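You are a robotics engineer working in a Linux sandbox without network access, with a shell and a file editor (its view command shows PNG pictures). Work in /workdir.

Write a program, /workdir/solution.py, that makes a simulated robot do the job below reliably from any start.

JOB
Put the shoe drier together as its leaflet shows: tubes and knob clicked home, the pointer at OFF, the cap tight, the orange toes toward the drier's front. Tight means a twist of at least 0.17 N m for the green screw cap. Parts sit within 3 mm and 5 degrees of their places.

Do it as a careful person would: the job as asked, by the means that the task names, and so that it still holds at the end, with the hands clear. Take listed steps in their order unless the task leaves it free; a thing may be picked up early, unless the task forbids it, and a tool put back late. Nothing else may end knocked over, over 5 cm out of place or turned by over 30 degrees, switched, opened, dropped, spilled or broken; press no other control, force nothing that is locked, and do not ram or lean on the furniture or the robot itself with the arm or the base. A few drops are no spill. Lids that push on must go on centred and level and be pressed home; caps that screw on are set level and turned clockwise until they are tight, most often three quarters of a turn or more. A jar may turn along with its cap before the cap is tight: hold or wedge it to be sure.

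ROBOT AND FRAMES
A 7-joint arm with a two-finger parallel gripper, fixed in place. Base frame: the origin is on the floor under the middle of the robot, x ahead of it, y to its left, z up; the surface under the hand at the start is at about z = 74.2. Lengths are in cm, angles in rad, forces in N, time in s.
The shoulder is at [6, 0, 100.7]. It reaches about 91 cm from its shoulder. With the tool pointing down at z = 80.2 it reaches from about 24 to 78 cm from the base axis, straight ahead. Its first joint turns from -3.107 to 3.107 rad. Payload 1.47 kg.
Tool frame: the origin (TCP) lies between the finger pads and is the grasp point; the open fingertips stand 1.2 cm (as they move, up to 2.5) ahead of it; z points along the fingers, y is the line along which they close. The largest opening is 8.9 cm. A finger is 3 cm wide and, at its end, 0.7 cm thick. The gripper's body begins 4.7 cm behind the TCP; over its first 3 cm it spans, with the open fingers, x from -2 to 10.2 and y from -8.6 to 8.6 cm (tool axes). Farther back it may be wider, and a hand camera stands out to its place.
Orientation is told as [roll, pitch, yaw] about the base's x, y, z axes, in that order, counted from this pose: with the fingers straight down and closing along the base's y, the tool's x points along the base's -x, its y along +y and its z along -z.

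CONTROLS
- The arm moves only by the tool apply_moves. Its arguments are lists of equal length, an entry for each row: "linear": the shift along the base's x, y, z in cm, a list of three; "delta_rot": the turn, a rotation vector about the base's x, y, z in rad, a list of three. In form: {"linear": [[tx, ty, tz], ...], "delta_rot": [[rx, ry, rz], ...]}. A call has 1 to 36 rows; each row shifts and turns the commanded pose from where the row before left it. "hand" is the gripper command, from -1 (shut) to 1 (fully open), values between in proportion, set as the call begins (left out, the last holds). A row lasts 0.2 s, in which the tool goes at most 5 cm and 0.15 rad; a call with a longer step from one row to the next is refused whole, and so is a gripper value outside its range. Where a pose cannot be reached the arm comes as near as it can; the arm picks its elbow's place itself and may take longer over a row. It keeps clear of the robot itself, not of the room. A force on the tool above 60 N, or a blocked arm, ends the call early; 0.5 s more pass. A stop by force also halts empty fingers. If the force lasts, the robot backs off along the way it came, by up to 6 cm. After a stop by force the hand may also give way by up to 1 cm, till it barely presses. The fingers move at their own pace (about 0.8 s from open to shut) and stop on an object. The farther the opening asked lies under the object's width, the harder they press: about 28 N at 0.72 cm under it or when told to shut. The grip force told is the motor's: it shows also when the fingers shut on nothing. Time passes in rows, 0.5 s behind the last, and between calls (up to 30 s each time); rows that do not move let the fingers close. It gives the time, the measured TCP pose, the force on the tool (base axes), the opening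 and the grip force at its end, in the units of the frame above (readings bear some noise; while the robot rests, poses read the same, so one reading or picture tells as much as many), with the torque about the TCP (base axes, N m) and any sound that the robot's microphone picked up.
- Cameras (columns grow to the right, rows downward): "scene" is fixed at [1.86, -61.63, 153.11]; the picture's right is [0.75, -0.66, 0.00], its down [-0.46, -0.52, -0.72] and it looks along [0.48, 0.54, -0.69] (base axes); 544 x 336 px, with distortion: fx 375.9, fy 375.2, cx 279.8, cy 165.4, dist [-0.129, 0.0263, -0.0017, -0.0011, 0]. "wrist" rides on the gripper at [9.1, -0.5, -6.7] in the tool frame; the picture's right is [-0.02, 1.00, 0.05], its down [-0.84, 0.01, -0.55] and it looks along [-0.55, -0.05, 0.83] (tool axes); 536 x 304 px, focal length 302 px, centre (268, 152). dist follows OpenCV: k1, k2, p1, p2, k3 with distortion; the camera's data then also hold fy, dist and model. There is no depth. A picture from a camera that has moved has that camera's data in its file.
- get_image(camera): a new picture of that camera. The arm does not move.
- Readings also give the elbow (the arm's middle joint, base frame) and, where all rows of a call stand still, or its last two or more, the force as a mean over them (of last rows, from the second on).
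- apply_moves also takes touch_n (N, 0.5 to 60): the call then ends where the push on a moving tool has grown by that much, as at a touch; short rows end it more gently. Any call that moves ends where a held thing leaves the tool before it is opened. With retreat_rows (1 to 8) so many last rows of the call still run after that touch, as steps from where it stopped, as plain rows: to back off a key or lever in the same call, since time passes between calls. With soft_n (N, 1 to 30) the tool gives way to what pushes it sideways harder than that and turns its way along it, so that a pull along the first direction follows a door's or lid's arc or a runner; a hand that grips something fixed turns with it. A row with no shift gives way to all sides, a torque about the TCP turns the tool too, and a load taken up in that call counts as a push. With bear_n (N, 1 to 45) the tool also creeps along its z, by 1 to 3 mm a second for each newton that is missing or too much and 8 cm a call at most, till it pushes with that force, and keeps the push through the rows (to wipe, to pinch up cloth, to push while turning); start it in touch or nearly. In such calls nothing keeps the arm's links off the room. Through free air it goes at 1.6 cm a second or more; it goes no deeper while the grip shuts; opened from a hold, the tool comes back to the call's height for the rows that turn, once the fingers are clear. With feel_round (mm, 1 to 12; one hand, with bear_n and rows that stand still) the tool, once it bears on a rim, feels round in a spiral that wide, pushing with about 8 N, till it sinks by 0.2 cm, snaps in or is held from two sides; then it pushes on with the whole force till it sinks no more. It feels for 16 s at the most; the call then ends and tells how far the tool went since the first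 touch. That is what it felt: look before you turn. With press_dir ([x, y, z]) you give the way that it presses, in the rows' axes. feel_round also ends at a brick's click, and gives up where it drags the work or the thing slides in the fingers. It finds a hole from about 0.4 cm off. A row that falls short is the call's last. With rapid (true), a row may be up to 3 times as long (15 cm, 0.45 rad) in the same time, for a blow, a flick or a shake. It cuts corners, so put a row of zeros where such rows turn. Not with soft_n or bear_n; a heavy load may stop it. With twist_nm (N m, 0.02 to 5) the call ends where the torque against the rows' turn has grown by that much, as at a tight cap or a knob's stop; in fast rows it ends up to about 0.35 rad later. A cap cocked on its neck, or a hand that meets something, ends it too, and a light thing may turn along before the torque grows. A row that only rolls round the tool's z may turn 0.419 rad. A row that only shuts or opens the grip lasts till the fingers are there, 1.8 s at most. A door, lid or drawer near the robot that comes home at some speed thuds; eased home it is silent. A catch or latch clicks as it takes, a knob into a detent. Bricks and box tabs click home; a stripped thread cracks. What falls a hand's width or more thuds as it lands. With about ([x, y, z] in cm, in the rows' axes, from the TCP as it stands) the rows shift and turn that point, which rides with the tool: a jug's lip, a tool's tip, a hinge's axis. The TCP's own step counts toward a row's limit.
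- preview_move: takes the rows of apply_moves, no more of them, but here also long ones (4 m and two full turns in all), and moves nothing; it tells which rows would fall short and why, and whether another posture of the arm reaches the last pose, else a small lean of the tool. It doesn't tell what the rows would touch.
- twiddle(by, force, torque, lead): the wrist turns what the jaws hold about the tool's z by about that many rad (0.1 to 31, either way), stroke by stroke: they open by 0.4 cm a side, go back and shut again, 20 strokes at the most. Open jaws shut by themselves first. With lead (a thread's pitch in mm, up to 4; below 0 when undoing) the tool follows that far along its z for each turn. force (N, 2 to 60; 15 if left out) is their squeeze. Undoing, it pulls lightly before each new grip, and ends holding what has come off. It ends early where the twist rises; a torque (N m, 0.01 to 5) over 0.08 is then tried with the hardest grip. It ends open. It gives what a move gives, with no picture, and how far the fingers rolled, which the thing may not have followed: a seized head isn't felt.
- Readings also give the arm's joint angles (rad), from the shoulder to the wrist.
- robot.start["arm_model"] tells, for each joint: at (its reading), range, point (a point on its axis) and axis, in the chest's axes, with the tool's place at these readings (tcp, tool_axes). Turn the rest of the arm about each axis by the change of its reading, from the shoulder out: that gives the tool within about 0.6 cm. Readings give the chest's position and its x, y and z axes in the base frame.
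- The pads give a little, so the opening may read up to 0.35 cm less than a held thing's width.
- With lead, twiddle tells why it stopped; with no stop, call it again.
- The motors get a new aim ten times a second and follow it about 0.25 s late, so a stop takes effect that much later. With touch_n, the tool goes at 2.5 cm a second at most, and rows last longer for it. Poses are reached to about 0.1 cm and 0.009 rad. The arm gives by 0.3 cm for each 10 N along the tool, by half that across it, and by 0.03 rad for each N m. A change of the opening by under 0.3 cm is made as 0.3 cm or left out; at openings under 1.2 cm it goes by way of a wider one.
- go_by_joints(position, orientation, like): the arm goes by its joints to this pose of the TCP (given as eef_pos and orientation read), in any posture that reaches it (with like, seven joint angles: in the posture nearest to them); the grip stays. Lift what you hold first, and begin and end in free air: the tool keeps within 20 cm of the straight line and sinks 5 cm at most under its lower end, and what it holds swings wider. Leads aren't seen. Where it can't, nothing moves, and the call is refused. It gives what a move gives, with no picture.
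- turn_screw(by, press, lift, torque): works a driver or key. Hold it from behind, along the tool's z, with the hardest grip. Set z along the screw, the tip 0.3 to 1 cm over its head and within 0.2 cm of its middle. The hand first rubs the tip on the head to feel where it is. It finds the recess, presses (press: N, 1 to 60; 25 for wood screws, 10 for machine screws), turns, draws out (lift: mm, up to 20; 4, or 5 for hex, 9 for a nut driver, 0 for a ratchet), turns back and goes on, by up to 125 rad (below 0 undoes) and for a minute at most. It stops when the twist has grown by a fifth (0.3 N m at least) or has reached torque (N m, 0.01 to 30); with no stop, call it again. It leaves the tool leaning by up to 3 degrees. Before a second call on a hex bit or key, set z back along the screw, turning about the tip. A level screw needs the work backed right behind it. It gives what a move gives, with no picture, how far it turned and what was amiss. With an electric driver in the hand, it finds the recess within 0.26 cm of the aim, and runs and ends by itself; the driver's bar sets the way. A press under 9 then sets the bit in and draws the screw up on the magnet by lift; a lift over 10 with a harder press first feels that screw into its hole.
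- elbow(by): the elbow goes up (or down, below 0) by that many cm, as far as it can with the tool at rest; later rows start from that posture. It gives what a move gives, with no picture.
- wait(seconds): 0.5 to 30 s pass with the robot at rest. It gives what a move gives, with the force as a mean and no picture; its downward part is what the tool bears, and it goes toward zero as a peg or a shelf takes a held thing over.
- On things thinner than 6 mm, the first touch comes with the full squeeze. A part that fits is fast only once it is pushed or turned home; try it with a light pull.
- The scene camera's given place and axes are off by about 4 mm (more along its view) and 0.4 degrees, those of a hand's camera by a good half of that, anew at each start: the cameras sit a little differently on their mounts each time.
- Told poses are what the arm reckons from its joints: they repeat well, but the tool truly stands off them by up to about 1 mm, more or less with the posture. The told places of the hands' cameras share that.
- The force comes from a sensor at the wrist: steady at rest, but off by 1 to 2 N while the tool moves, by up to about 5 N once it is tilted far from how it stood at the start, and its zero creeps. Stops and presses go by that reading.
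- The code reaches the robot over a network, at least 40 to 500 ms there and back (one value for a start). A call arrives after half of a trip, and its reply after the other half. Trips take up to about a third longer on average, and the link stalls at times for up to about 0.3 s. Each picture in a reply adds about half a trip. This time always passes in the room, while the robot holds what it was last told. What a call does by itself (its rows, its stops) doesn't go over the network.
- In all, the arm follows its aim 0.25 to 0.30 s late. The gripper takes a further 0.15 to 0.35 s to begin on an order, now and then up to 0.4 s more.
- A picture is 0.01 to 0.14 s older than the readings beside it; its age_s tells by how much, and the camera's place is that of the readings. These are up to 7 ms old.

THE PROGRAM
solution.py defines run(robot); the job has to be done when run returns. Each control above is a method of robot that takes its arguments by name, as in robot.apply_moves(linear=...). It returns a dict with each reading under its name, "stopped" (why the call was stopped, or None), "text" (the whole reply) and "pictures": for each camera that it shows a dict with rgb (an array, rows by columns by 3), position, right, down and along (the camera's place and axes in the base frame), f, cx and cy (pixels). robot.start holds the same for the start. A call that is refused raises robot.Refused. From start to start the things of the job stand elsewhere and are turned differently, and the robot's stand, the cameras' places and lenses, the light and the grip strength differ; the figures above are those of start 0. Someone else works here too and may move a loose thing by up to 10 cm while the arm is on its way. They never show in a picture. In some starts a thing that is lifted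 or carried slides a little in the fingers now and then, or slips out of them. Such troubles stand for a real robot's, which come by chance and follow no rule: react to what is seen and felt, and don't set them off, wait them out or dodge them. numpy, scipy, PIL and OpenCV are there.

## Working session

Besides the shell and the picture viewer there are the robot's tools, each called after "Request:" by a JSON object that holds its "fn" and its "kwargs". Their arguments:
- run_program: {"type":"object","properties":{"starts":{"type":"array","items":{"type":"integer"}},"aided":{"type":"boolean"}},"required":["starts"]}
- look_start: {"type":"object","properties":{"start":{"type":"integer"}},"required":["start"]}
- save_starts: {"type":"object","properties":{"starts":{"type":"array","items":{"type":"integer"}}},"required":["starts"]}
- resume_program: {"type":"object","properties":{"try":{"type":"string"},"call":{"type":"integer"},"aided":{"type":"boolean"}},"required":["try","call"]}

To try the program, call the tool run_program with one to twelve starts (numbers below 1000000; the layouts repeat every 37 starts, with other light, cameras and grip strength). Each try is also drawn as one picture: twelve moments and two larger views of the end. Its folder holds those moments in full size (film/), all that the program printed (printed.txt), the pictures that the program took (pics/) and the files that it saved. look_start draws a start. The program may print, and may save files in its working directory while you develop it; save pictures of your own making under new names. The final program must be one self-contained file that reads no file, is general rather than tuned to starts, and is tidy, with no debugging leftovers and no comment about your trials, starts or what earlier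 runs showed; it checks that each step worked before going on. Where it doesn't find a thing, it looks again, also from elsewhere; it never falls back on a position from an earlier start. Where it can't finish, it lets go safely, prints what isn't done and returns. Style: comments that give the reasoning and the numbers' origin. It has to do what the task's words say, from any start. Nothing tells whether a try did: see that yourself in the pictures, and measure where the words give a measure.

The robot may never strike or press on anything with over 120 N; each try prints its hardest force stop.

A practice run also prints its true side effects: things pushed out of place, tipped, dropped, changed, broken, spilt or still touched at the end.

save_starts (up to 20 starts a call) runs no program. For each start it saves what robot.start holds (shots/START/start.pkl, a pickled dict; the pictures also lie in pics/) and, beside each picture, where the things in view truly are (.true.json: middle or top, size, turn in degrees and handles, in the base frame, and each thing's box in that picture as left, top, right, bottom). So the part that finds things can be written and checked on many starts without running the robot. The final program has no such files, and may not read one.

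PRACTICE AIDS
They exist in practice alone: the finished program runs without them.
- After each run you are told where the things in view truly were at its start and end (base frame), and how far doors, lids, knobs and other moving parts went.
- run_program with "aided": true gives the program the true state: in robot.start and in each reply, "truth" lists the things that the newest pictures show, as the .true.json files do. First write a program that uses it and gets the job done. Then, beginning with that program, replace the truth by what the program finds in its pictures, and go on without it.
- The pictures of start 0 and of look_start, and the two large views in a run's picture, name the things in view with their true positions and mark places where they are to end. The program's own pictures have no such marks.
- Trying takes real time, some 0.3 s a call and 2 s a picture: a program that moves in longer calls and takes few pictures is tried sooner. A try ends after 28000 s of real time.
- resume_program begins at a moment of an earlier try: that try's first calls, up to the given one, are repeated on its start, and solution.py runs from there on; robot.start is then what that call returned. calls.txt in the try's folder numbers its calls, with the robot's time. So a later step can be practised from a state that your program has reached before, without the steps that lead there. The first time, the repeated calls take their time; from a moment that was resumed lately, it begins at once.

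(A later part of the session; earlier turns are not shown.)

```bash
cd /workdir && ls && cat build.sh && wc -l src/* && cat src/88_hand.py
```

```text
b1.py
b2.py
ba.py
base9.pkl
build.sh
dev.py
dev_lay.py
dev_up.py
dv.py
e1.py
e10.py
e11.py
e12.py
e13.py
e14.py
e15.py
e2.py
e3.py
e4.py
e5.py
e6.py
e7.py
e8.py
e9.py
ed.py
exp1.py
kin0.py
lay.py
lf.py
lf2.py
lib0.py
mont.py
nt.sh
pics
pk.py
prog.py
prog_old.py
runs
sh1.py
shots
shp.py
solution.py
src
st.py
start0
survey_collect.py
t1.py
t10.py
t11.py
t12.py
t13.py
t14.py
t15.py
t16.py
t17.py
t18.py
t19.py
t2.py
t20.py
t21.py
t22.py
t23.py
t24.py
t25.py
t26.py
t27.py
t28.py
t29.py
t3.py
t30.py
t31.py
t32.py
t33.py
t34.py
t35.py
t36.py
t37.py
t38.py
t39.py
t4.py
t40.py
t41.py
t42.py
t43.py
t44.py
t45.py
t46.py
t47.py
t5.py
t6.py
t7.py
t8.py
t9.py
tab.py
tr.sh
v
#!/bin/bash
# prog.py keeps the notes (offline tools, dev runs); the final solution.py has them stripped
cd /workdir; cat src/*.py > prog.py; printf '\n\ndef note(*words):\n    pass\n' >> prog.py
if [ "$1" = dev ]; then cat prog.py dev.py > solution.py; else cat src/*.py | grep -vE '^\s*note\(' > solution.py; fi
    12 src/00_head.py
    93 src/10_geometry.py
   195 src/20_shapes.py
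   150 src/30_armmodel.py
   296 src/40_views.py
   253 src/50_finding.py
   128 src/60_arm.py
   269 src/70_bench.py
   202 src/80_grasps.py
    86 src/85_survey.py
   358 src/88_hand.py
   196 src/90_job.py
  2238 total
# ---------------------------------------------------------------------------------------------
# Handling one part
# ---------------------------------------------------------------------------------------------

# The seats' chamfers take a part from about 0.15 cm off, and the arm lands up to 0.1 cm off its aim. Further
# tries go mostly along the hand's x, which the camera sees worst and the fingers do not fix.
TRIES = [[(0, 0), (0, 0), (0.17, 0), (-0.17, 0)],
         [(0, 0), (0, 0.15), (0, -0.15), (0.34, 0), (-0.34, 0)],
         [(0, 0), (0.2, 0.15), (-0.2, -0.15), (-0.2, 0.15), (0.2, -0.15)]]
HARDEST_PRESS = 50.0  # N; push fits take up to about 42, and the arm stops itself at 60
TIGHT = 0.45          # N m; the job asks for 0.17, and the seal alone can rub with 0.3 before the cap is down
THREAD_LEAD = 0.048   # cm for each rad


class Hand:
    """Fetches parts and fits them."""

    def __init__(self, arm, bench):
        self.arm, self.bench = arm, bench
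        self.held = None   # a Part, in the tool's frame
        self.grasp = None  # the Grasp, as long as the fingers are round a part
        self.bias = 0.0    # by how much higher the fingertips feel the drier than the camera sees it

    def in_hand(self):
        return Part(self.held.kind, self.arm.tool @ self.held.pose)

    def travel(self, goal, joints=None):
        arm = self.arm
        joints = any_posture(goal) if joints is None else joints
        if joints is None:
            raise Trouble("the place is out of reach")
        for stop in self.bench.obstacles().route((arm.aim, arm.joints), (goal, joints), arm.opening, self.held):
            arm.swing(*stop)

    def look_at_base(self):
        """A picture by which the base's pose is brought up to date: it is light, and shifts as it is worked on."""
        view = self.arm.look()
        if not self.bench.refit_base([view], [self.in_hand()] if self.held else []):
            raise Trouble("the base is no longer where it was seen")
        return view

    # ----- Taking and leaving -----

    def inspect(self, part):
        """Looks for a loose part anew, from close by: from afar the two ends of a fallen one look much alike."""
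        arm, bench, middle = self.arm, self.bench, part.pose(part.kind.middle)
        obstacles, views = bench.obstacles(), []
        for poses in zip(*(round_about(middle, middle[2] + height) for height in (14, 19, 24, 30))):
            stops = [(pose, joints) for pose, joints in filter(None, map(within_reach, poses))
                     if arm.would_see(pose, middle) and obstacles.clearance(joints, FULL_OPENING) >= ROOMY]
            if stops:
                self.travel(*stops[0])
                arm.open(FULL_OPENING)
                views.append(arm.look())
        bench.unsure.discard(part)
        if len(views) < 2:  # it cannot be seen any better than it was
            return
        bench.loose.remove(part)
        scores = bench.search(part.kind.name, 1, views, True, Grid(middle - 8, middle + 8, FINE.cell))
        note("inspect", scores, len(views), scores and (bench.loose[-1].pose.t, bench.loose[-1].pose.R[:, 2]), part.pose.t, part.pose.R[:, 2])
        if max(scores, default=0) < (POSSIBLE + LIKELY) / 2:
            bench.mistaken.append(part)
            raise Trouble("from close by, it is not where it seemed to be")
        bench.unsure.discard(bench.loose[-1])

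    def drag(self, part, tool, joints, shift):
        """Draws a part along its floor under the shut fingertips."""
        arm, bench = self.arm, self.bench
        arm.shut()
        self.travel(tool.raised(HOVER), joints)
        arm.glide(arm.trimmed(arm.aim), still=2)
        arm.tare()
        if not arm.touch(arm.aim.raised(bench.floor_under(part) + 0.4 - lowest(arm.aim, 0.0)), 3, step=0.15):
            raise Trouble("it was not felt under the fingertips")
        arm.lean(6)
        arm.move(arm.aim.shifted(shift), step=0.4, touch_n=15)
        arm.glide(arm.aim.backed(3), step=1.0)
        bench.loose.remove(part)
        bench.loose.append(Part(part.kind, part.pose.shifted(shift)))
        bench.unsure.add(bench.loose[-1])

    def pick(self, plan, insist):
        """With `insist`, a place just confirmed from above is trusted even if the close look is unclear."""
        arm, bench, kind, grasp = self.arm, self.bench, plan.part.kind, plan.grasp
        ready = (plan.part.pose @ grasp.hold).backed(grasp.back + 1)
        # It may have been moved a little: a slanted hand goes below its top only after seeing it in its place.
        dip = plan.part.pose(kind.vertices)[:, 2].max() + 1 - lowest(ready, grasp.opening)
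        above = within_reach(ready.raised(dip)) if dip > 0 else None
        wary = above and arm.would_see(above[0], plan.part.pose(kind.middle))
        for stop in [above] * bool(wary) + [(ready, plan.pick_joints)]:
            self.travel(*stop)
            arm.open(grasp.opening)
            pose = bench.refit_loose(plan.part, arm.look())
            if pose is None and not insist:
                raise Trouble("it is no longer where it was seen")
        tool = (pose or plan.part.pose) @ grasp.hold
        arm.glide(arm.trimmed(tool.backed(grasp.back)))
        self.grasp = grasp
        if arm.touch(arm.aim.backed(-grasp.back), 6, step=0.4):
            if norm(arm.tool.t - tool.t) > 0.5:  # on the last few mm, it is the floor
                raise Trouble("the fingers met something on their way to it")
            arm.glide(arm.aim.raised(0.1))
        self.grip()
        # The pads centre the part and square it up; only along them does the hand's small error remain.
        self.held = Part(kind, grasp.hold.inverse().shifted(arm.tool.local(tool.t) * [1, 0, 1]))
        bench.loose.remove(plan.part)
        arm.glide(arm.aim.raised(grasp.lift), step=1.0)

    def grip(self):
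        self.arm.shut()
        note("grip", self.arm.opening - self.grasp.width)
        if not -0.8 < self.arm.opening - self.grasp.width < 1.1:  # on curved flanks the pads may bear elsewhere
            raise Trouble("the fingers did not close on it as planned")

    def let_go(self):
        """Opens the fingers a little and draws them off what they are round."""
        arm, grasp = self.arm, self.grasp
        self.held = self.grasp = None
        if arm.opening < grasp.opening - 0.3:
            arm.open(max(arm.opening, grasp.width) + RELEASE)
        arm.glide(arm.aim.backed(grasp.back), step=1.0)

    def put_down(self, goal):
        """Sets the held part down on the mat."""
        arm, part = self.arm, Part(self.held.kind, goal)
        self.travel(goal.raised(2) @ self.held.pose.inverse())
        if not arm.touch(arm.aim.raised(-3), 3, step=0.2):
            raise Trouble("the mat was not felt under it")
        self.bench.loose.append(part)
        if goal.tilt > 0.05:
            self.bench.unsure.add(part)  # it may rock or roll as it is let go
        self.let_go()

    def set_aside(self):
        """Draws the held part out of wherever it is, and puts it on a free place."""
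        arm, bench, hold = self.arm, self.bench, self.held.pose.inverse()
        arm.move(arm.aim.raised(5), step=1.0)
        obstacles, options = bench.obstacles(), []
        for state in (UPRIGHT, LYING):
            for cost, goal, drop in resting_goals(bench, self.in_hand(), state)(self.grasp):
                tool = goal @ hold
                way = obstacles.corridor([tool.raised(drop), tool, tool.backed(self.grasp.back)], arm.opening + RELEASE)
                if way:
                    options.append((cost + way[0], goal))
            if options:
                return self.put_down(min(options, key=lambda option: option[0])[1])
        raise Trouble("there is no free place to put it")

    def leave_here(self):
        """The last resort: the held part is lowered onto whatever is under it, so that it does not fall."""
        arm = self.arm
        arm.move(arm.aim.raised(self.bench.table - arm.aim.t[2]), step=0.4, touch_n=3)
        self.let_go()

    # ----- Setting a part into its seat. `mouth` is its pose there, in the base's frame. -----

    def over(self, mouth, height, offset=(0.0, 0.0)):
        """The tool's pose that holds the part this high over the mouth, shifted along the hand's x and y."""
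        tool = (self.bench.base @ mouth).raised(height) @ self.held.pose.inverse()
        return tool.shifted(offset[0] * np.cross(UP, tool.R[:, 1]) + offset[1] * tool.R[:, 1])

    def depth(self, mouth):
        return (self.bench.base @ mouth).t[2] - self.in_hand().pose.t[2]

    def gauge(self, ledge, aside):
        """Measures how the part sits in the fingers, since it may have slid or swivelled on the way.

        The slanting camera cannot tell a slide along the fingers from a shift across them, so the part is
        first lowered onto its seat's rim, which gives its height. It is set `aside` toward one finger,
        where the touch cannot swivel it.
        """
        arm, kind = self.arm, self.held.kind
        if arm.touch(arm.trimmed(self.over(ledge, 0.6, aside)), 3, step=0.15):
            arm.glide(arm.aim.raised(0.5))
        view = self.look_at_base()
        arm.glide(arm.trimmed(self.over(ledge, -self.depth(ledge), aside)))
        if not arm.touch(arm.aim.raised(-1.8), 2.5, step=0.1):
            raise Trouble("the rim of its seat was not felt")
        note("touch", -self.depth(ledge))
        felt = view.tool @ arm.tool.inverse() @ self.in_hand().pose.raised(self.depth(ledge))
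        arm.glide(arm.aim.raised(0.7))
        # The pads square up every part but the orange nozzle, whose flanks are rounded.
        skew = 0.012 if kind.name == "orange nozzle" else 0.003
        # A wide search finds a swivelled part but may be misled by shadows: it counts only if it is plainly better.
        fits = [fit_pose(felt, [view], part_matcher(kind, count=400), reaches,
                         (0.1, 0.06, 0.01, 0.003, swivel * (0.3 if kind.round else 1), skew), view.tool.backed(-1))
                for reaches, swivel in (((2, 2, 1.5), 0.02), ((14, 10, 7, 5, 3, 2, 1.5), 0.08))]
        fit = fits[1] if fits[1].support > fits[0].support + 0.08 else fits[0]
        note("held", np.array([f.support for f in fits]), (fit.pose.t - felt.t)[:3] @ view.tool.R[:, :2], rot_vector(fit.pose.R @ felt.R.T) @ view.tool.R[:, 1])
        pose = with_pointer(kind, fit.pose if fit.support > 0.6 else felt, [view])
        self.held = Part(kind, view.tool.inverse() @ pose)

    def sink(self, mouth, depth):
        """Lowers the part for as long as it gets on under a light push, and tells whether that is this deep."""
        arm, reached = self.arm, 0.0
        while True:
            arm.touch(arm.aim.raised(self.depth(mouth) - depth - 0.5), 5, step=0.15)
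            note("sink", self.depth(mouth) - depth, ((self.in_hand().pose.t - (self.bench.base @ mouth).t) * [1, 1, 0]) @ arm.tool.R[:, :2])
            if self.depth(mouth) > max(depth - 0.2, 0.6 * depth):
                return True
            if self.depth(mouth) < reached + 0.07:
                return False
            reached = self.depth(mouth)
            for _ in range(3):  # it has caught on the chamfer or rubs in the hole: let that guide it
                arm.lean(11, pliant=True)

    def insert(self, step, goal):
        arm, bench = self.arm, self.bench
        mouth, ledge = (Pose(bench.base.R.T @ goal.R, bench.seat(step, z).t) for z in (step.mouth, step.rim))
        # A dark foot is held toward the camera, so that it shows against the white top and not against its hole.
        # The cap has 0.45 cm of play round the cedar block.
        aside = (0.9 if step.rim == 0 else 0.0, 1.0 if step.name == "cap" else 0.6)
        high = self.over(ledge, 3.0, aside)
        self.travel(high if any_posture(high) is not None else self.over(ledge, HOVER, aside))
        for offsets in TRIES:
            self.look_at_base()
            self.gauge(ledge, aside)
            if norm(rot_vector(self.over(ledge, 0).R @ arm.tool.R.T)) > 0.5:  # from afar, the pointer was misjudged
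                self.travel(self.over(ledge, 3.0))
            arm.glide(arm.trimmed(self.over(ledge, 0.5)), still=2)
            arm.tare()
            self.look_at_base()
            for again, offset in enumerate(offsets):
                start = arm.trimmed(self.over(mouth, 0.35, offset))  # trimmed by where the last try landed
                if again:
                    arm.glide(arm.aim.raised(max(0.4, start.t[2] + 0.2 - arm.aim.t[2])), step=0.5)
                if not arm.touch(start, 4, step=0.2) and self.sink(mouth, (step.mouth - step.stop) * bench.scale):
                    return
            arm.glide(arm.aim.raised(self.depth(ledge) + HOVER), step=0.5)
            arm.glide(arm.trimmed(self.over(ledge, HOVER, aside)))
        raise Trouble("it does not go into its seat")

    # ----- Making it fast -----

    def snapped(self):
        """A catch snaps as it takes, and pops if it comes off again."""
        return [sound for sound in self.arm.sounds if sound in ("snap", "pop")][-1:] == ["snap"]

    def touch_top(self, step):
        """Sets the shut fingers on the step's part, and tells how far it stands proud of its home; None if
        there is no part to be felt."""
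        arm, bench = self.arm, self.bench
        top = bench.base(bench.seat(step, step.home).t) + bench.kinds[step.name].height * UP
        tool, joints = pressing_pose(top, bench.obstacles(but=step), arm.aim, spins=step.name == "knob")
        self.travel(tool.raised(HOVER), joints)
        arm.shut()
        arm.tare()
        felt = arm.touch(arm.trimmed(tool.raised(-0.6)), 3, step=0.15)
        note("top", arm.tool.t[2] - tool.t[2])
        return arm.tool.t[2] - tool.t[2] if felt else None

    def feels_seated(self, step, height):
        """Whether the step's part is there, and no higher than this."""
        proud = self.touch_top(step)
        self.arm.glide(self.arm.aim.raised(3))
        return proud is not None and -0.3 < proud - self.bias < (height - step.home) * self.bench.scale + 0.27

    def press(self, step):
        """Pushes on the part's top, harder and harder, until it snaps in."""
        arm, proud = self.arm, self.touch_top(step)
        if proud is None:
            raise Trouble("it is not felt in its seat")
        if not self.snapped():
            self.bias = np.clip(proud - (step.stop - step.home) * self.bench.scale, -0.2, 0.2)
        clear = arm.aim.raised(3)
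        for _ in range(24):
            if self.snapped() or arm.force[2] > HARDEST_PRESS - 2:
                break
            arm.lean(HARDEST_PRESS)
        note("pressed", arm.force.round(), arm.sounds)
        arm.glide(clear, step=0.5)
        if not self.snapped():
            raise Trouble("it did not click home")

    def straddle(self, step, tips):
        """Brings the upright, open fingers round the step's round part, their tips this high over its foot."""
        arm, (kind, pose) = self.arm, self.bench.fitted_part(step)
        width = 2 * kind.sections[0, 1]
        tool = Pose(rot_z(hand_yaw(arm.aim)) @ TOOL_DOWN, pose.t).raised(tips + tip_ahead(width))
        self.grasp = Grasp(0, None, 0, width, width + RELEASE, kind.height - tips + 1.5, 0)
        arm.open(width + RELEASE)
        arm.glide(arm.trimmed(tool.raised(arm.tool.t[2] - tool.t[2])))
        if arm.touch(arm.trimmed(tool), 6, step=0.4):
            raise Trouble("the fingers met something on their way to it")

    def room_to_turn(self, step, sign):
        """How far the upright hand can turn about the step's part, clockwise (sign -1) or the other way."""
        arm, obstacles = self.arm, self.bench.obstacles(but=step)

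        def free(turn):
            joints = arm.joints - sign * turn * np.eye(7)[6]  # the last joint turns against the hand's yaw
            inward = abs(joints[6]) < max(1.7, abs(arm.joints[6]))
            return inward and obstacles.clearance(joints, self.grasp.opening) > 0.1

        return max(itertools.takewhile(free, np.arange(0.1, 4.7, 0.1)), default=0.0)

    def pointer_error(self, step):
        """By how much the knob's pointer is turned from OFF, as seen from just over the knob."""
        if self.arm.opening < 3:  # nearly shut fingers hide the knob
            self.arm.open(4)
        view = self.look_at_base()
        error = pointer_turn(*self.bench.fitted_part(step), [view])
        note("pointer", error and np.degrees(error))
        if error is None:
            raise Trouble("its pointer is not to be seen")
        return error

    def point_knob(self, step):
        """Turns the knob to OFF. That has to be done while it sits loose: once clicked home, it no longer turns."""
        arm = self.arm
        for tolerance in np.radians([1.5, 2, 2.5, 3.5]):
            error = self.pointer_error(step)
            if abs(error) < tolerance:
                return
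            self.straddle(step, 0.5)
            if abs(arm.joints[6] + error) > JOINT_HIGH[6]:  # the last joint would come to its end: begin farther back
                arm.glide(arm.aim.turned(error * UP, arm.aim.t))
            self.grip()
            arm.glide(arm.aim.turned(-error * UP, arm.aim.t), turn=0.05)
            self.let_go()
        raise Trouble("its pointer does not stay at OFF")

    def screw(self, step):
        """Screws the cap down stroke by stroke, and tightens it."""
        arm = self.arm
        self.straddle(step, 0.75)
        clockwise = self.room_to_turn(step, -1)
        stroke = min(clockwise + self.room_to_turn(step, 1), 3.0)
        if stroke < 0.5:
            raise Trouble("there is no room to turn it")
        start = arm.aim.turned(max(0.0, stroke - clockwise) * UP, arm.aim.t)
        for _ in range(math.ceil(20 / stroke)):  # the thread is less than two turns long
            arm.glide(start, still=2)
            arm.tare()
            self.grip()
            arm.lean(7)
            end = arm.aim.turned(-stroke * UP, arm.aim.t).raised(-THREAD_LEAD * stroke)
            if arm.move(end, turn=0.1, twist_nm=0.1) and self.tighten():
                break
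            arm.open(self.grasp.opening)
        else:
            raise Trouble("it does not get tight")
        self.let_go()
        if not self.feels_seated(step, step.home):
            raise Trouble("it is tight but not down")

    def tighten(self):
        """Turns on in small steps, as a stopped stroke springs back. Pushing down keeps the base from turning along."""
        arm, twists = self.arm, []
        for _ in range(3):
            arm.lean(14)
        while len(twists) < 40 and max(twists, default=0) < TIGHT:
            arm.glide(arm.aim.turned(-0.015 * UP, arm.tool.t), still=2)
            twists.append(arm.twist)
        note("twists", np.array(twists))
        return twists[-1] >= TIGHT or np.mean(twists[-4:]) > 0.21  # pads that slip short of TIGHT have done enough
```

```bash
cd /workdir && cat src/90_job.py
```

```text
# ---------------------------------------------------------------------------------------------
# The job
# ---------------------------------------------------------------------------------------------

PATIENCE = 8   # so many troubles with one step, and the job is given up
AWKWARD = 8.0  # a plan that costs more has a weak grip or little room: two easy moves may be better
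DETOUR = 3.0   # the cost of such a second move


class Job:
    def __init__(self, robot):
        self.arm = Arm(robot)
        self.bench = self.hand = None
        self.todo, self.flaws = list(STEPS), []
        self.upset = set()  # kinds of which one may have fallen
        # A fit to a picture that shows too little can fail numerically; that too is a reason to look again.
        self.mishaps = (Trouble, robot.Refused, ValueError, IndexError, cv2.error)
        self.failed = []    # tool poses of this step's grasps that came to nothing

    def take_stock(self, views):
        """Finds the loose parts and the clutter; looks from more places if a part is missing."""
        bench, steps = self.bench, [step for step in self.todo if step not in self.bench.fitted]
        if not bench.find_parts(views, steps, self.upset):
            views = views + survey(self.arm, azimuth(bench.base.t), WIDER_RINGS)
            bench.find_parts(views, steps, self.upset)
        bench.map_clutter(views)
        note("stock", [(k.name, p.t.round(1).tolist(), round(p.tilt, 1)) for k, p in bench.loose])

    def find_drier(self, views):
        """Finds the base again, wherever it may have been moved."""
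        bench = self.bench
        if bench.refit_base(best_views(views, bench.base.t) or views):
            return
        known, bench.base = bench.base, search_base(views, bench.base.t, bench.base.t[2], [bench.scale])[0]
        if not bench.refit_base(best_views(views, bench.base.t) or views):
            bench.base = known
            raise Trouble("the drier's base is not to be seen")

    def check_nozzles(self):
        """Looks at the drier from all sides. Only the nozzles are not held fast, so only they can have come off."""
        bench = self.bench
        views = views_from(self.arm, round_about(bench.base.t, SAFE_HEIGHT + 6))
        self.find_drier(views)
        for step in [step for step in bench.fitted if "nozzle" in step.name]:
            if not bench.looks_seated(step, views):
                self.forget(step)
        return views

    def forget(self, step):
        """The step's part is not in its seat after all."""
        del self.bench.fitted[step]
        self.todo = [other for other in STEPS if other in self.todo or other is step]
        self.upset.add(step.name)

    def recover(self, turn):
        """After a trouble nothing is taken for granted: everything is looked for anew, `turn` rad farther round."""
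        arm, bench = self.arm, self.bench
        self.free_hand()
        views = survey(arm, azimuth(bench.base.t) + turn, RINGS)
        self.find_drier(views)
        views += self.check_nozzles()
        for step in self.todo[:1]:  # its part may sit in the seat, if only by having dropped into it
            bench.fitted[step] = step.stop
            if not (bench.looks_seated(step, views[-4:])
                    and ("nozzle" in step.name or self.hand.feels_seated(step, step.stop))):
                self.forget(step)
        self.take_stock(views)

    def plan(self, part, goals):
        bench = self.bench

        def penalty(grasp):
            tool = part.pose @ grasp.hold
            return 1.5 * sum(norm(tool.t - bad.t) < 1 and norm(rot_vector(tool.R @ bad.R.T)) < 0.3
                             for bad in self.failed)

        options = [grasp._replace(cost=grasp.cost + penalty(grasp))
                   for grasp in grasps(part, bench.scale, bench.floor_under(part))]
        return choose(sorted(options, key=lambda g: g.cost), bench.obstacles(but=part), part, goals, self.arm.joints)

    def take(self, plan, insist):
        note("PLAN", plan.part.kind.name, plan.goal.t[2] > self.bench.table + 1.7 and plan.goal.tilt < 1, plan.cost, plan.grasp.cost, np.degrees(plan.grasp.lean))
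        self.failed.append(plan.part.pose @ plan.grasp.hold)
        self.hand.pick(plan, insist)

    def rearrange(self, parts, insist):
        """Stands one of these parts up on a free place; failing that, lays or drags it where it is easier to take."""
        plans = []
        for state in (UPRIGHT, LYING):
            if all(plan.cost > AWKWARD for plan in plans):
                plans += filter(None, (self.plan(part, resting_goals(self.bench, part, state)) for part in parts))
        if plans:
            plan = min(plans, key=lambda p: p.cost + DETOUR * (p.goal.tilt > 0.3))
            self.take(plan, insist)
            return self.hand.put_down(plan.goal)
        for part in parts:
            plan = drag_plan(self.bench, part)
            if plan:
                note("DRAG", plan[2], plan[0].R[:, 2])
                return self.hand.drag(part, *plan)
        raise Trouble("there is no way to take it")

    def fetch(self, step, insist):
        """Takes a part for the step so that it can be fitted, and gives its pose in the seat.

        One that has fallen over, stands far out or is hemmed in is rearranged first.
        """
        bench = self.bench
        for _ in range(10):
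            parts = sorted((part for part in bench.loose if part.kind.name == step.name), key=lambda p: p.pose.tilt)
            if not parts:
                raise Trouble("it is not to be seen")
            unsure, goals = [part for part in parts if part in bench.unsure], fitting_goals(self.arm, bench, step)
            plans = [self.plan(part, goals) for part in parts if part.pose.tilt < 0.3 and part not in unsure]
            if any(plans):
                plan = min(filter(None, plans), key=lambda p: p.cost)
                self.take(plan, insist)
                return plan.goal
            if unsure:
                self.hand.inspect(unsure[0])
            else:
                self.rearrange(parts, insist)
        raise Trouble("there is no grasp that reaches its seat")

    def install(self, step, insist):
        bench, hand = self.bench, self.hand
        if step not in bench.fitted:
            goal = self.fetch(step, insist)
            self.arm.sounds.clear()
            hand.insert(step, goal)
            bench.fitted[step] = step.stop
            hand.let_go()
            if not bench.looks_seated(step, [hand.look_at_base()]):
                raise Trouble("it is not seen in its seat")
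        if step.name == "knob" and not hand.snapped():
            hand.point_knob(step)
        if step.name in SNAPPING:
            hand.press(step)
        if step.name == "knob" and abs(hand.pointer_error(step)) > np.radians(5):
            self.flaws.append("the pointer at OFF")  # the light base would come up with the knob: it has to stay
        if step.name == "cap":
            hand.screw(step)
        bench.fitted[step] = step.home

    def free_hand(self):
        """Leaves the hand empty and open, high over the table."""
        arm, hand = self.arm, self.hand
        try:
            if hand.held:
                arm.shut()
                if arm.opening > 0.5:
                    hand.set_aside()
        except self.mishaps:
            if hand.held and arm.opening > 0.5:
                hand.leave_here()
        if hand.grasp:
            hand.let_go()
        rise(arm)
        arm.open(FULL_OPENING)

    def work(self):
        self.bench, views = find_base(self.arm)
        self.hand = Hand(self.arm, self.bench)
        self.take_stock(views)
        troubles = 0
        for _ in range(4 * PATIENCE):
            try:
                if troubles:
                    self.recover(0.12 * (troubles % 3 - 1))
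                while self.todo:
                    self.install(self.todo[0], insist=troubles > 1)
                    self.todo.pop(0)
                    troubles, self.failed = 0, []
                self.free_hand()
                self.check_nozzles()
                if not self.todo:
                    return
                raise Trouble("it has come off again")
            except self.mishaps as trouble:
                print(f"{self.todo[0].name if self.todo else 'last look'}: {trouble}")
                note("TROUBLE", trouble if isinstance(trouble, Trouble) else __import__("traceback").format_exc()[-600:])
                troubles += 1
                self.upset.update(step.name for step in self.todo[:1])
                if troubles == PATIENCE:
                    break
        self.free_hand()


def run(robot):
    job = Job(robot)
    try:
        job.work()
    except job.mishaps as trouble:
        print(trouble)
    left = job.flaws + [step.name for step in job.todo]
    print("Not done: " + ", ".join(left) if left else "The shoe drier is put together.")
```

```bash
cd /workdir && cat src/70_bench.py src/60_arm.py
```

```text
# ---------------------------------------------------------------------------------------------
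# What is known about the table, and moving about over it
# ---------------------------------------------------------------------------------------------

Part = namedtuple("Part", "kind pose")
FINE, COARSE = Grid((-30, -100), (105, 100), 0.5), Grid((-30, -100), (105, 100), 1.0)
SURE, LIKELY, POSSIBLE = 0.73, 0.62, 0.45  # scores: true parts reach 0.65 to 0.95, look-alikes up to 0.65
ROOMY = 2.0                # cm; more clearance than this is not asked for
CLUTTER_BERTH = 1.5        # cm; the skyline can be this much too slim
LINK_RADIUS = 6.0


class Bench:
    """The base, the parts and the things in the way."""

    def __init__(self, base, scale):
        self.base, self.scale = base, scale
        self.table = base.t[2] - BASE_HEIGHT * scale
        self.insert_top = self.table + INSERT_TOP * scale
        self.body = Solid(BASE_SECTIONS, scale)
        self.kinds = {name: Kind(name, scale) for name in SECTIONS}
        # What shows of a part on an insert: knob and cap lie on its top, the others stand in pockets.
        self.packed = {name: Kind(name, scale, 0 if name in ("knob", "cap") else INSERT_TOP - POCKET_FLOOR)
                       for name in SECTIONS}
        # What shows of a part that is sunk into the base.
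        self.seated = {step.name: Kind(step.name, scale, step.mouth - step.stop if step.stop < 0 else 0)
                       for step in STEPS}
        self.loose = []      # Parts
        self.unsure = set()  # those that need a close look before they are taken
        self.mistaken = []   # what a close look showed not to be a part
        self.fitted = {}     # step: the height of its part, from the moment it is set in
        self.inserts = self.mat = np.zeros(FINE.x.shape, np.uint8)
        self.leaflet, self.clutter = None, np.zeros((0, 3))

    def seat(self, step, height):
        """The pose, in the base's frame, of the step's part with its foot at this height."""
        return Pose(np.eye(3), self.scale * np.r_[step.place, height])

    def fitted_part(self, step):
        return Part(self.kinds[step.name], self.base @ self.seat(step, self.fitted[step]))

    def parts(self, but=None):
        """All the parts but a loose one or a step's."""
        return ([part for part in self.loose if part is not but]
                + [self.fitted_part(step) for step in self.fitted if step is not but])

    def floor(self, point):
        """The height of what lies under a point."""
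        if (np.abs(self.base.local(point)[:2]) < np.array(BASE_HALF) * self.scale).all():
            return self.base.t[2]
        return self.insert_top if FINE.value(self.inserts, point) else self.table

    def floor_under(self, part):
        """The height of the table, insert or base that a part is on, going by its own height."""
        low = part.pose(part.kind.vertices)[:, 2].min()
        return self.table if low < self.table + 0.5 else self.insert_top if low < self.table + 4 else self.base.t[2]

    def fit_base(self, guess, views, covers=(), reaches=(6, 4, 2, 1.5)):
        """The Fit of the base with all that is on it. The cedar block is no help: the cap comes over it."""
        fitted = [(self.seated[step.name], self.seat(step, height)) for step, height in self.fitted.items()]
        hiding = [*self.loose, *covers, *((kind, guess @ at) for kind, at in fitted if kind.name == "cedar")]
        matcher = base_matcher(self.scale, [part for part in fitted if part[0].name != "cedar"], hiding)
        return fit_pose(guess, views, matcher, reaches, (0.5, 0.5, 0, 0, 0, 0.05))

    def refit_base(self, views, covers=()):
        """Brings the base's pose up to date, and tells whether it was found near the old one."""
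        for reaches in ((6, 4, 2, 1.5), (24, 16, 12, 8, 6, 4, 2, 1.5)):
            fit = self.fit_base(self.base, views, covers, reaches)
            note("base", fit.support, fit.count, (fit.pose.t - self.base.t)[:2], fit.pose.yaw - self.base.yaw)
            if fit.support > CONFIRMED and fit.count > 50:
                self.base = fit.pose
                return True
        return False

    def refit_loose(self, part, view):
        """A loose part's pose from a close look, or None if it is no longer there."""
        kind, known = part
        upright = known.tilt < 0.3
        shown = Kind(kind.name, self.scale, max(0.0, self.floor_under(part) - known.t[2]) / self.scale * upright)
        freedom = (0.3, 0.3, 0, 0, 0, 0 if kind.round and upright else 0.05)
        score, _, pose = settle(shown, known, [view], freedom, self.parts(but=part), (8, 5, 3, 2, 1.5))
        note("refit", kind.name, score, pose.t - known.t)
        return pose if score > 0.38 and norm(pose.t - known.t) < 0.7 else None  # a bare place scores 0.2 at most

    def sight(self, name, spot, views, states):
        """The best Sighting of this kind of part near a spot, on any of the floors about it."""
        kind, found = self.kinds[name], []
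        floors = {self.floor(spot + (x, y, 0)) for x, y in itertools.product((-3.5, 0, 3.5), repeat=2)}
        for floor, state in itertools.product(floors, states):
            covers = self.parts() + ([(self.body, self.base)] if floor < self.base.t[2] and state != PROPPED else [])
            shown = self.packed[name] if floor == self.insert_top and state == UPRIGHT else kind
            found.append(examine(shown, spot, views, floor, state, covers))
        score, _, pose = max(found, key=lambda s: s.score)
        if score <= 0 or self.occupied(kind, pose):
            return Sighting(0.0, kind, None)
        score -= 0.08 * sum(other.kind is kind and overlap(kind, pose, *other) for other in self.mistaken)
        return Sighting(score, kind, right_way_round(kind, pose, views))

    def occupied(self, kind, pose):
        """Whether the base or a known part is in this place already."""
        return any(overlap(kind, pose, *other) for other in [*self.parts(), (self.body, self.base)])

    def looks_seated(self, step, views):
        """Whether the views show the step's part where it is taken to be.

        From above, an empty seat has much the same outline as its part, so a nozzle is told by its colour.
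        """
        shown, pose = self.seated[step.name], self.fitted_part(step).pose
        views = best_views(views, pose(shown.middle)) or views
        if "nozzle" in step.name:
            note("in seat", colour_match(shown, pose, views)[0])
            return colour_match(shown, pose, views)[0] > 0.37  # about 0.7 with it, 0 without
        fit = fit_pose(pose, views, part_matcher(shown, self.parts(but=step)), (4, 2, 1.5), (0.05, 0.05, 0.2, 0, 0, 0))
        note("in seat", fit.support, fit.pose.t - pose.t)
        return fit.support > 0.5

    def search(self, name, count, views, upset, grid=FINE):
        """Adds up to `count` parts of a kind to the loose ones, and gives their scores.

        Fallen ones are allowed for if the kind is `upset`, or too few are plainly upright.
        """
        found, best = [], []
        for states in ([] if upset else [[UPRIGHT]]) + [[UPRIGHT, LYING], [PROPPED]]:
            heights = self.table + self.scale * np.array([2.8, 5.6] if states == [UPRIGHT] else [1.0, 2.8, 5.6, 7.2])
            for spot in colour_spots(views, COLOUR[name], grid, heights, 32):
                if sum(s.score > SURE for s in best) == count and states != [UPRIGHT]:
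                    break
                if radius(spot) > 93 or abs(azimuth(spot)) > 2.1:
                    continue  # out of the hand's reach
                if self.leaflet and distance_to(spot, LEAFLET, self.leaflet) < -0.5:
                    continue  # the leaflet pictures every part
                places = [(self.body, self.base), *(s[1:] for s in best if s.score < SURE)]
                if PROPPED in states and all(distance_to(spot, *place) > 5 for place in places):
                    continue
                found, best = found + [self.sight(name, spot, views, states)], []
                for sighting in sorted(found, key=lambda s: -s.score):
                    if (sighting.score > POSSIBLE and len(best) < count
                            and not any(overlap(*sighting[1:], *other[1:]) for other in best)):
                        best.append(sighting)
        self.loose += [Part(kind, pose) for _, kind, pose in best]
        self.unsure |= {Part(kind, pose) for score, kind, pose in best if score < SURE or pose.tilt > 0.01}
        return [s.score for s in best]

    def find_parts(self, views, steps, upset):
        """Finds the parts for these steps, and tells whether all are likely to have been found."""
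        self.inserts = cardboard_plan(views, FINE, self.insert_top)
        self.leaflet = find_leaflet(views, COARSE, self.table)
        self.loose, names, scores = [], [step.name for step in steps], []
        # The tallest first: a piece of a large part can pass for a small one.
        for name in sorted(set(names), key=lambda name: -self.kinds[name].height):
            scores += self.search(name, names.count(name), views, name in upset)
        note("scores", np.array(scores))
        return sum(score > LIKELY for score in scores) == len(steps)

    def map_clutter(self, views):
        known = self.parts() + [(self.body, self.base)] + ([(LEAFLET, self.leaflet)] if self.leaflet else [])
        tops = skyline(views, COARSE, self.table, known)
        tops[np.hypot(COARSE.x - SHOULDER[0], COARSE.y) > 102] = 0  # beyond the hand's farthest corner
        for x, y, _ in (pose(kind.middle) for kind, pose in self.loose):
            tops[np.hypot(COARSE.x - x, COARSE.y - y) < 3] = 0  # where a part stands, nothing else does
        heights = np.arange(1, TALLEST, 2.0)
        solid = heights[:, None, None] <= tops
        shell = solid & ~ndimage.binary_erosion(solid, border_value=1) & (np.indices(solid.shape).sum(0) % 2 == 0)
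        level, row, column = np.nonzero(shell)
        self.clutter = np.c_[COARSE.x[row, column], COARSE.y[row, column], self.table + heights[level]]
        self.mat = np.uint8(colour_plan(views, "mat", FINE, self.table)[0] > 0.5)

    def obstacles(self, but=None):
        top = self.scale * np.array([(x, y, 0) for x in range(-11, 12) for y in range(-6, 7)])
        cells = self.inserts[::3, ::3] > 0
        inserts = np.c_[FINE.x[::3, ::3][cells], FINE.y[::3, ::3][cells], np.full(cells.sum(), self.insert_top)]
        known = [self.base(np.r_[top, self.body.skin[::2]]), inserts]
        known += [self.leaflet(LEAFLET.skin[::5] - (0, 0.5, 0))] if self.leaflet else []  # it tips easily
        known += [pose(kind.skin) for kind, pose in self.parts(but)]
        return Obstacles(np.concatenate(known), self.clutter, self.table)

    def free_spots(self, near, obstacles):
        """A few (cost, place) on the mat with room all round them, well within reach and away from its edges."""
        cells = cv2.erode(self.mat, disc(2.5 / FINE.cell))[::3, ::3] > 0
        spots = np.c_[FINE.x[::3, ::3][cells], FINE.y[::3, ::3][cells], np.full(cells.sum(), self.table)]
        room = cKDTree(obstacles.points[:, :2]).query(spots[:, :2])[0]
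        stretch = np.maximum(0, np.abs(norm(spots[:, :2] - SHOULDER[:2]) - 47) - 12)
        sides = ConvexHull(spots[:, :2]).equations
        brink = np.maximum(0, 12 + (spots[:, :2] @ sides[:, :2].T + sides[:, 2]).max(1))
        costs = 0.5 * np.maximum(0, 9 - room) + 0.3 * stretch + 0.1 * brink + 0.02 * norm(spots - near)
        chosen = []
        for i in np.argsort(costs):
            if len(chosen) < 6 and room[i] > 3.5 and all(norm(spots[i] - spot) > 7 for _, spot in chosen):
                chosen.append((costs[i], spots[i]))
        return chosen


def distance_to(point, solid, pose):
    return box_distance(pose.local([point]), solid.box)[0]


def overlap(kind, pose, other, other_pose):
    core = pose(kind.middle + 0.5 * (kind.skin - kind.middle))
    return (box_distance(other_pose.local(core), other.box) < 0).mean() > 0.15


class Obstacles:
    """Points on everything that the arm must not touch."""

    def __init__(self, known, clutter, table):
        self.points, self.table = np.r_[known, clutter], table
        self.berth = np.r_[np.zeros(len(known)), np.full(len(clutter), CLUTTER_BERTH)]

    def clearance(self, joints, opening, held=None):
        """The least gap (ROOMY at most) to the hand, the forearm and a Part held in the tool's frame."""
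        tool, elbow, wrist = forward(joints)
        gaps = [ROOMY]
        bodies = [(tool, np.r_[finger_boxes(opening), BODY_BOXES])]
        for pose, boxes in bodies + ([(tool @ held.pose, held.kind.box)] if held else []):
            local, pad = pose.local(self.points), ROOMY + CLUTTER_BERTH
            near = ((local > boxes[:, 0].min(0) - pad) & (local < boxes[:, 1].max(0) + pad)).all(1)
            gaps.append((box_distance(local[near], boxes) - self.berth[near]).min(initial=ROOMY))
        high = self.points[:, 2] > min(elbow[2], wrist[2]) - LINK_RADIUS - ROOMY - CLUTTER_BERTH
        to_forearm = segment_distance(self.points[high], elbow, wrist) - LINK_RADIUS - self.berth[high]
        return min(*gaps, to_forearm.min(initial=ROOMY))

    def corridor(self, poses, opening):
        """For a straight run through these poses: a cost, and the joints at the first; None if it is barred."""
        options = []
        for swing in SWINGS:
            postures = list(itertools.takewhile(lambda q: q is not None, (posture(pose, swing) for pose in poses)))
            if len(postures) == len(poses) and np.ptp(postures, axis=0).max() < 1:
                gap = min(self.clearance(joints, opening) for joints in postures)
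                if gap > 0.1:
                    options.append((2 * abs(swing) + 2 * max(0.0, 1.2 - gap), postures[0]))
                break
        return options[0] if options else None

    def leeway(self, joints, opening, held):
        """The clearance, with that from the table and from the robot's own body."""
        tool, elbow, wrist = forward(joints)
        low = (tool @ held.pose)(held.kind.vertices)[:, 2].min() if held else math.inf
        return min(self.clearance(joints, opening, held), min(low, lowest(tool, opening)) - self.table,
                   body_gap(tool, elbow, wrist) + ROOMY)

    def route(self, start, goal, opening, held):
        """The lowest clear way between two (pose, joints): straight on, or up, across and down."""
        ends = [(pose.t, self.leeway(joints, opening, held)) for pose, joints in (start, goal)]
        level = max(start[0].t[2], goal[0].t[2])
        most, best = -math.inf, None
        for z in [0.0, *np.arange(level, 128, 4)]:
            hoisted = [within_reach(pose.raised(z - pose.t[2])) for pose, _ in (start, goal) if pose.t[2] < z - 1]
            if None in hoisted:
                continue
            stops, spare = [start, *hoisted, goal], 0.0
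            for (_, a), (_, b) in zip(stops, stops[1:]):
                # Roughly every 2 cm of the hand's way: lever arms of the joints, in cm.
                count = 3 + int(np.abs(b - a) @ [60, 50, 50, 40, 25, 25, 12] / 2.5)
                for joints in np.linspace(a, b, count)[1:]:
                    if spare > most:
                        # Close to either end, no more room is asked for than there is at that end.
                        place, gap = forward(joints)[0].t, self.leeway(joints, opening, held)
                        wanted = min(ROOMY, *(room + 0.2 * norm((place - end)[:2]) for end, room in ends)) - 0.2
                        spare = min(spare, gap - wanted) if gap > min(0.0, wanted) - 0.5 else -math.inf
            if spare > most:
                most, best = spare, stops[1:]
            if spare >= 0:
                break
        note("SPARE", most) if most < -0.3 else None
        if best is None:
            raise Trouble("there is no clear way for the hand")
        return best


# ---------------------------------------------------------------------------------------------
# Driving the arm
# ---------------------------------------------------------------------------------------------

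GIVE_ALONG, GIVE_ACROSS = 0.03, 0.015  # cm for each N on the tool
CREEP = 0.35  # pushing down on something firm, the arm bends the hand outward by this share of its aim's descent


class Arm:
    """The robot's controls in terms of poses. `aim` is the commanded pose, `tool` the measured one."""

    def __init__(self, robot):
        self.robot, self.lens, self.sounds, self.zero = robot, Lens(), [], np.zeros(4)
        self.take(robot.start)
        self.aim = self.tool
        picture = robot.get_image(camera="wrist")["pictures"]["wrist"]
        self.eye = View(picture, self.lens, self.tool, self.opening)  # kept for the camera's geometry
        self.mount = self.tool.inverse() @ self.eye.told

    def take(self, reading):
        self.tool, self.joints = tool_pose(reading), np.array(reading["joint angles"])
        self.opening, self.stopped = reading["gripper_width"], reading.get("stopped")
        self.load = np.r_[reading.get("mean force", reading["wrist_force"]), reading["torque"][2]]
        for heard in re.findall(r"^heard: (.*)", reading.get("text", ""), re.MULTILINE):
            self.sounds += re.findall(r"\w+", heard)
        if not self.stopped and "out of reach" in reading.get("text", ""):
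            self.stopped = "the arm does not reach that far"
        if self.stopped and "left the tool" in self.stopped:
            self.aim = self.tool
            raise Trouble("the part slipped out of the fingers")

    def tare(self):
        """The sensor's zero creeps, so it is taken anew whenever the hand rests in free air."""
        self.zero = self.load

    @property
    def force(self):
        return (self.load - self.zero)[:3]

    @property
    def twist(self):
        """The torque against a clockwise turn about the vertical."""
        return (self.load - self.zero)[3]

    def look(self):
        picture = self.robot.get_image(camera="wrist")["pictures"]["wrist"]
        self.tool = camera_pose(picture) @ self.mount.inverse()  # the arm may have settled since the last reading
        return View(picture, self.lens, self.tool, self.opening)

    def would_see(self, tool, point):
        pixel = self.eye.project(self.eye.tool(tool.local(point)))
        return (pixel > 25).all() and (pixel < np.array(self.eye.grey.shape[::-1]) - 25).all()

    def move(self, goal, step=3.0, turn=0.14, pivot=None, still=0, **options):
        """Goes straight to the goal, turning about `pivot`. Gives the reason if it was stopped."""
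        start = self.aim
        pivot = start.t if pivot is None else pivot
        rotation = rot_vector(goal.R @ start.R.T)
        shift = goal.t - start.turned(rotation, pivot).t
        count = math.ceil(max(1, norm(shift) / step, norm(rotation) / turn))
        poses = [start.turned(rotation * part, pivot).shifted(shift * part) for part in np.linspace(0, 1, count + 1)]
        rest = [[0.0, 0.0, 0.0]] * still
        for first in range(0, count, 36 - still):
            leg = poses[first:first + 37 - still]
            self.take(self.robot.apply_moves(linear=np.diff([pose.t for pose in leg], axis=0).tolist() + rest,
                                             delta_rot=[(rotation / count).tolist()] * (len(leg) - 1) + rest,
                                             **options))
            self.aim = leg[-1]
            if self.stopped:
                # After a touch the robot's aim stays on the line of the move; otherwise it is the measured pose.
                part = (self.tool.t - start.t) @ unit(shift) / max(norm(shift), 1e-9)
                on_line = start.turned(rotation * part, pivot).shifted(shift * part)
                self.aim = on_line if "on the row's line" in self.stopped else self.tool
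                break
        return self.stopped

    def glide(self, goal, **options):
        """A straight move that is to meet nothing."""
        if self.move(goal, **options):
            raise Trouble(self.stopped)

    def touch(self, goal, force, step):
        """Goes toward the goal until something pushes back with this force, and tells whether it did."""
        stopped = self.move(goal, step=step, touch_n=force)
        if stopped and "as was asked" not in stopped:
            raise Trouble(stopped)
        return bool(stopped)

    def trimmed(self, goal):
        """The aim that brings the measured pose to the goal, if the arm stays off its aim as it is now."""
        return goal @ self.tool.inverse() @ self.aim

    def lean(self, force, pliant=False):
        """One small step toward pushing down with this force, giving way to whatever pushes sideways.

        If `pliant`, it also gives way to a twist; otherwise the hand is taken to bear on something firm.
        """
        down = np.clip(GIVE_ALONG * (force - self.force[2]), -0.25, 0.25)
        if pliant:
            aim = self.aim.turned(np.clip(0.15 * self.twist, -0.015, 0.015) * UP, self.aim.t)
        else:
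            aim = self.aim.shifted(-CREEP * down * rot_z(azimuth(self.aim.t))[:, 0])
        self.glide(aim.shifted(np.r_[0.8 * GIVE_ACROSS * self.force[:2], -down]), still=2)

    def swing(self, goal, joints, start=None):
        """Goes by the joints, which keeps the elbow high. A way that the robot refuses is gone in halves."""
        start = self.joints if start is None else start
        orientation = Rotation.from_matrix(goal.R @ TOOL_DOWN).as_euler("xyz")
        try:
            self.take(self.robot.go_by_joints(position=goal.t.tolist(), orientation=orientation.tolist(),
                                              like=joints.tolist()))
        except self.robot.Refused:
            if np.abs(joints - start).max() < 0.35:  # so short an arc is within 1 cm of its chord
                return self.glide(goal)
            halfway = (start + joints) / 2
            self.swing(forward(halfway)[0], halfway, start)
            return self.swing(goal, joints, halfway)
        self.aim = self.tool if self.stopped else goal
        if self.stopped:
            raise Trouble(self.stopped)

    def open(self, width):
        self.move(self.aim, still=1, hand=float(np.clip(2 * width / FULL_OPENING - 1, -1, 1)))

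    def shut(self):
        self.open(0.0)
```

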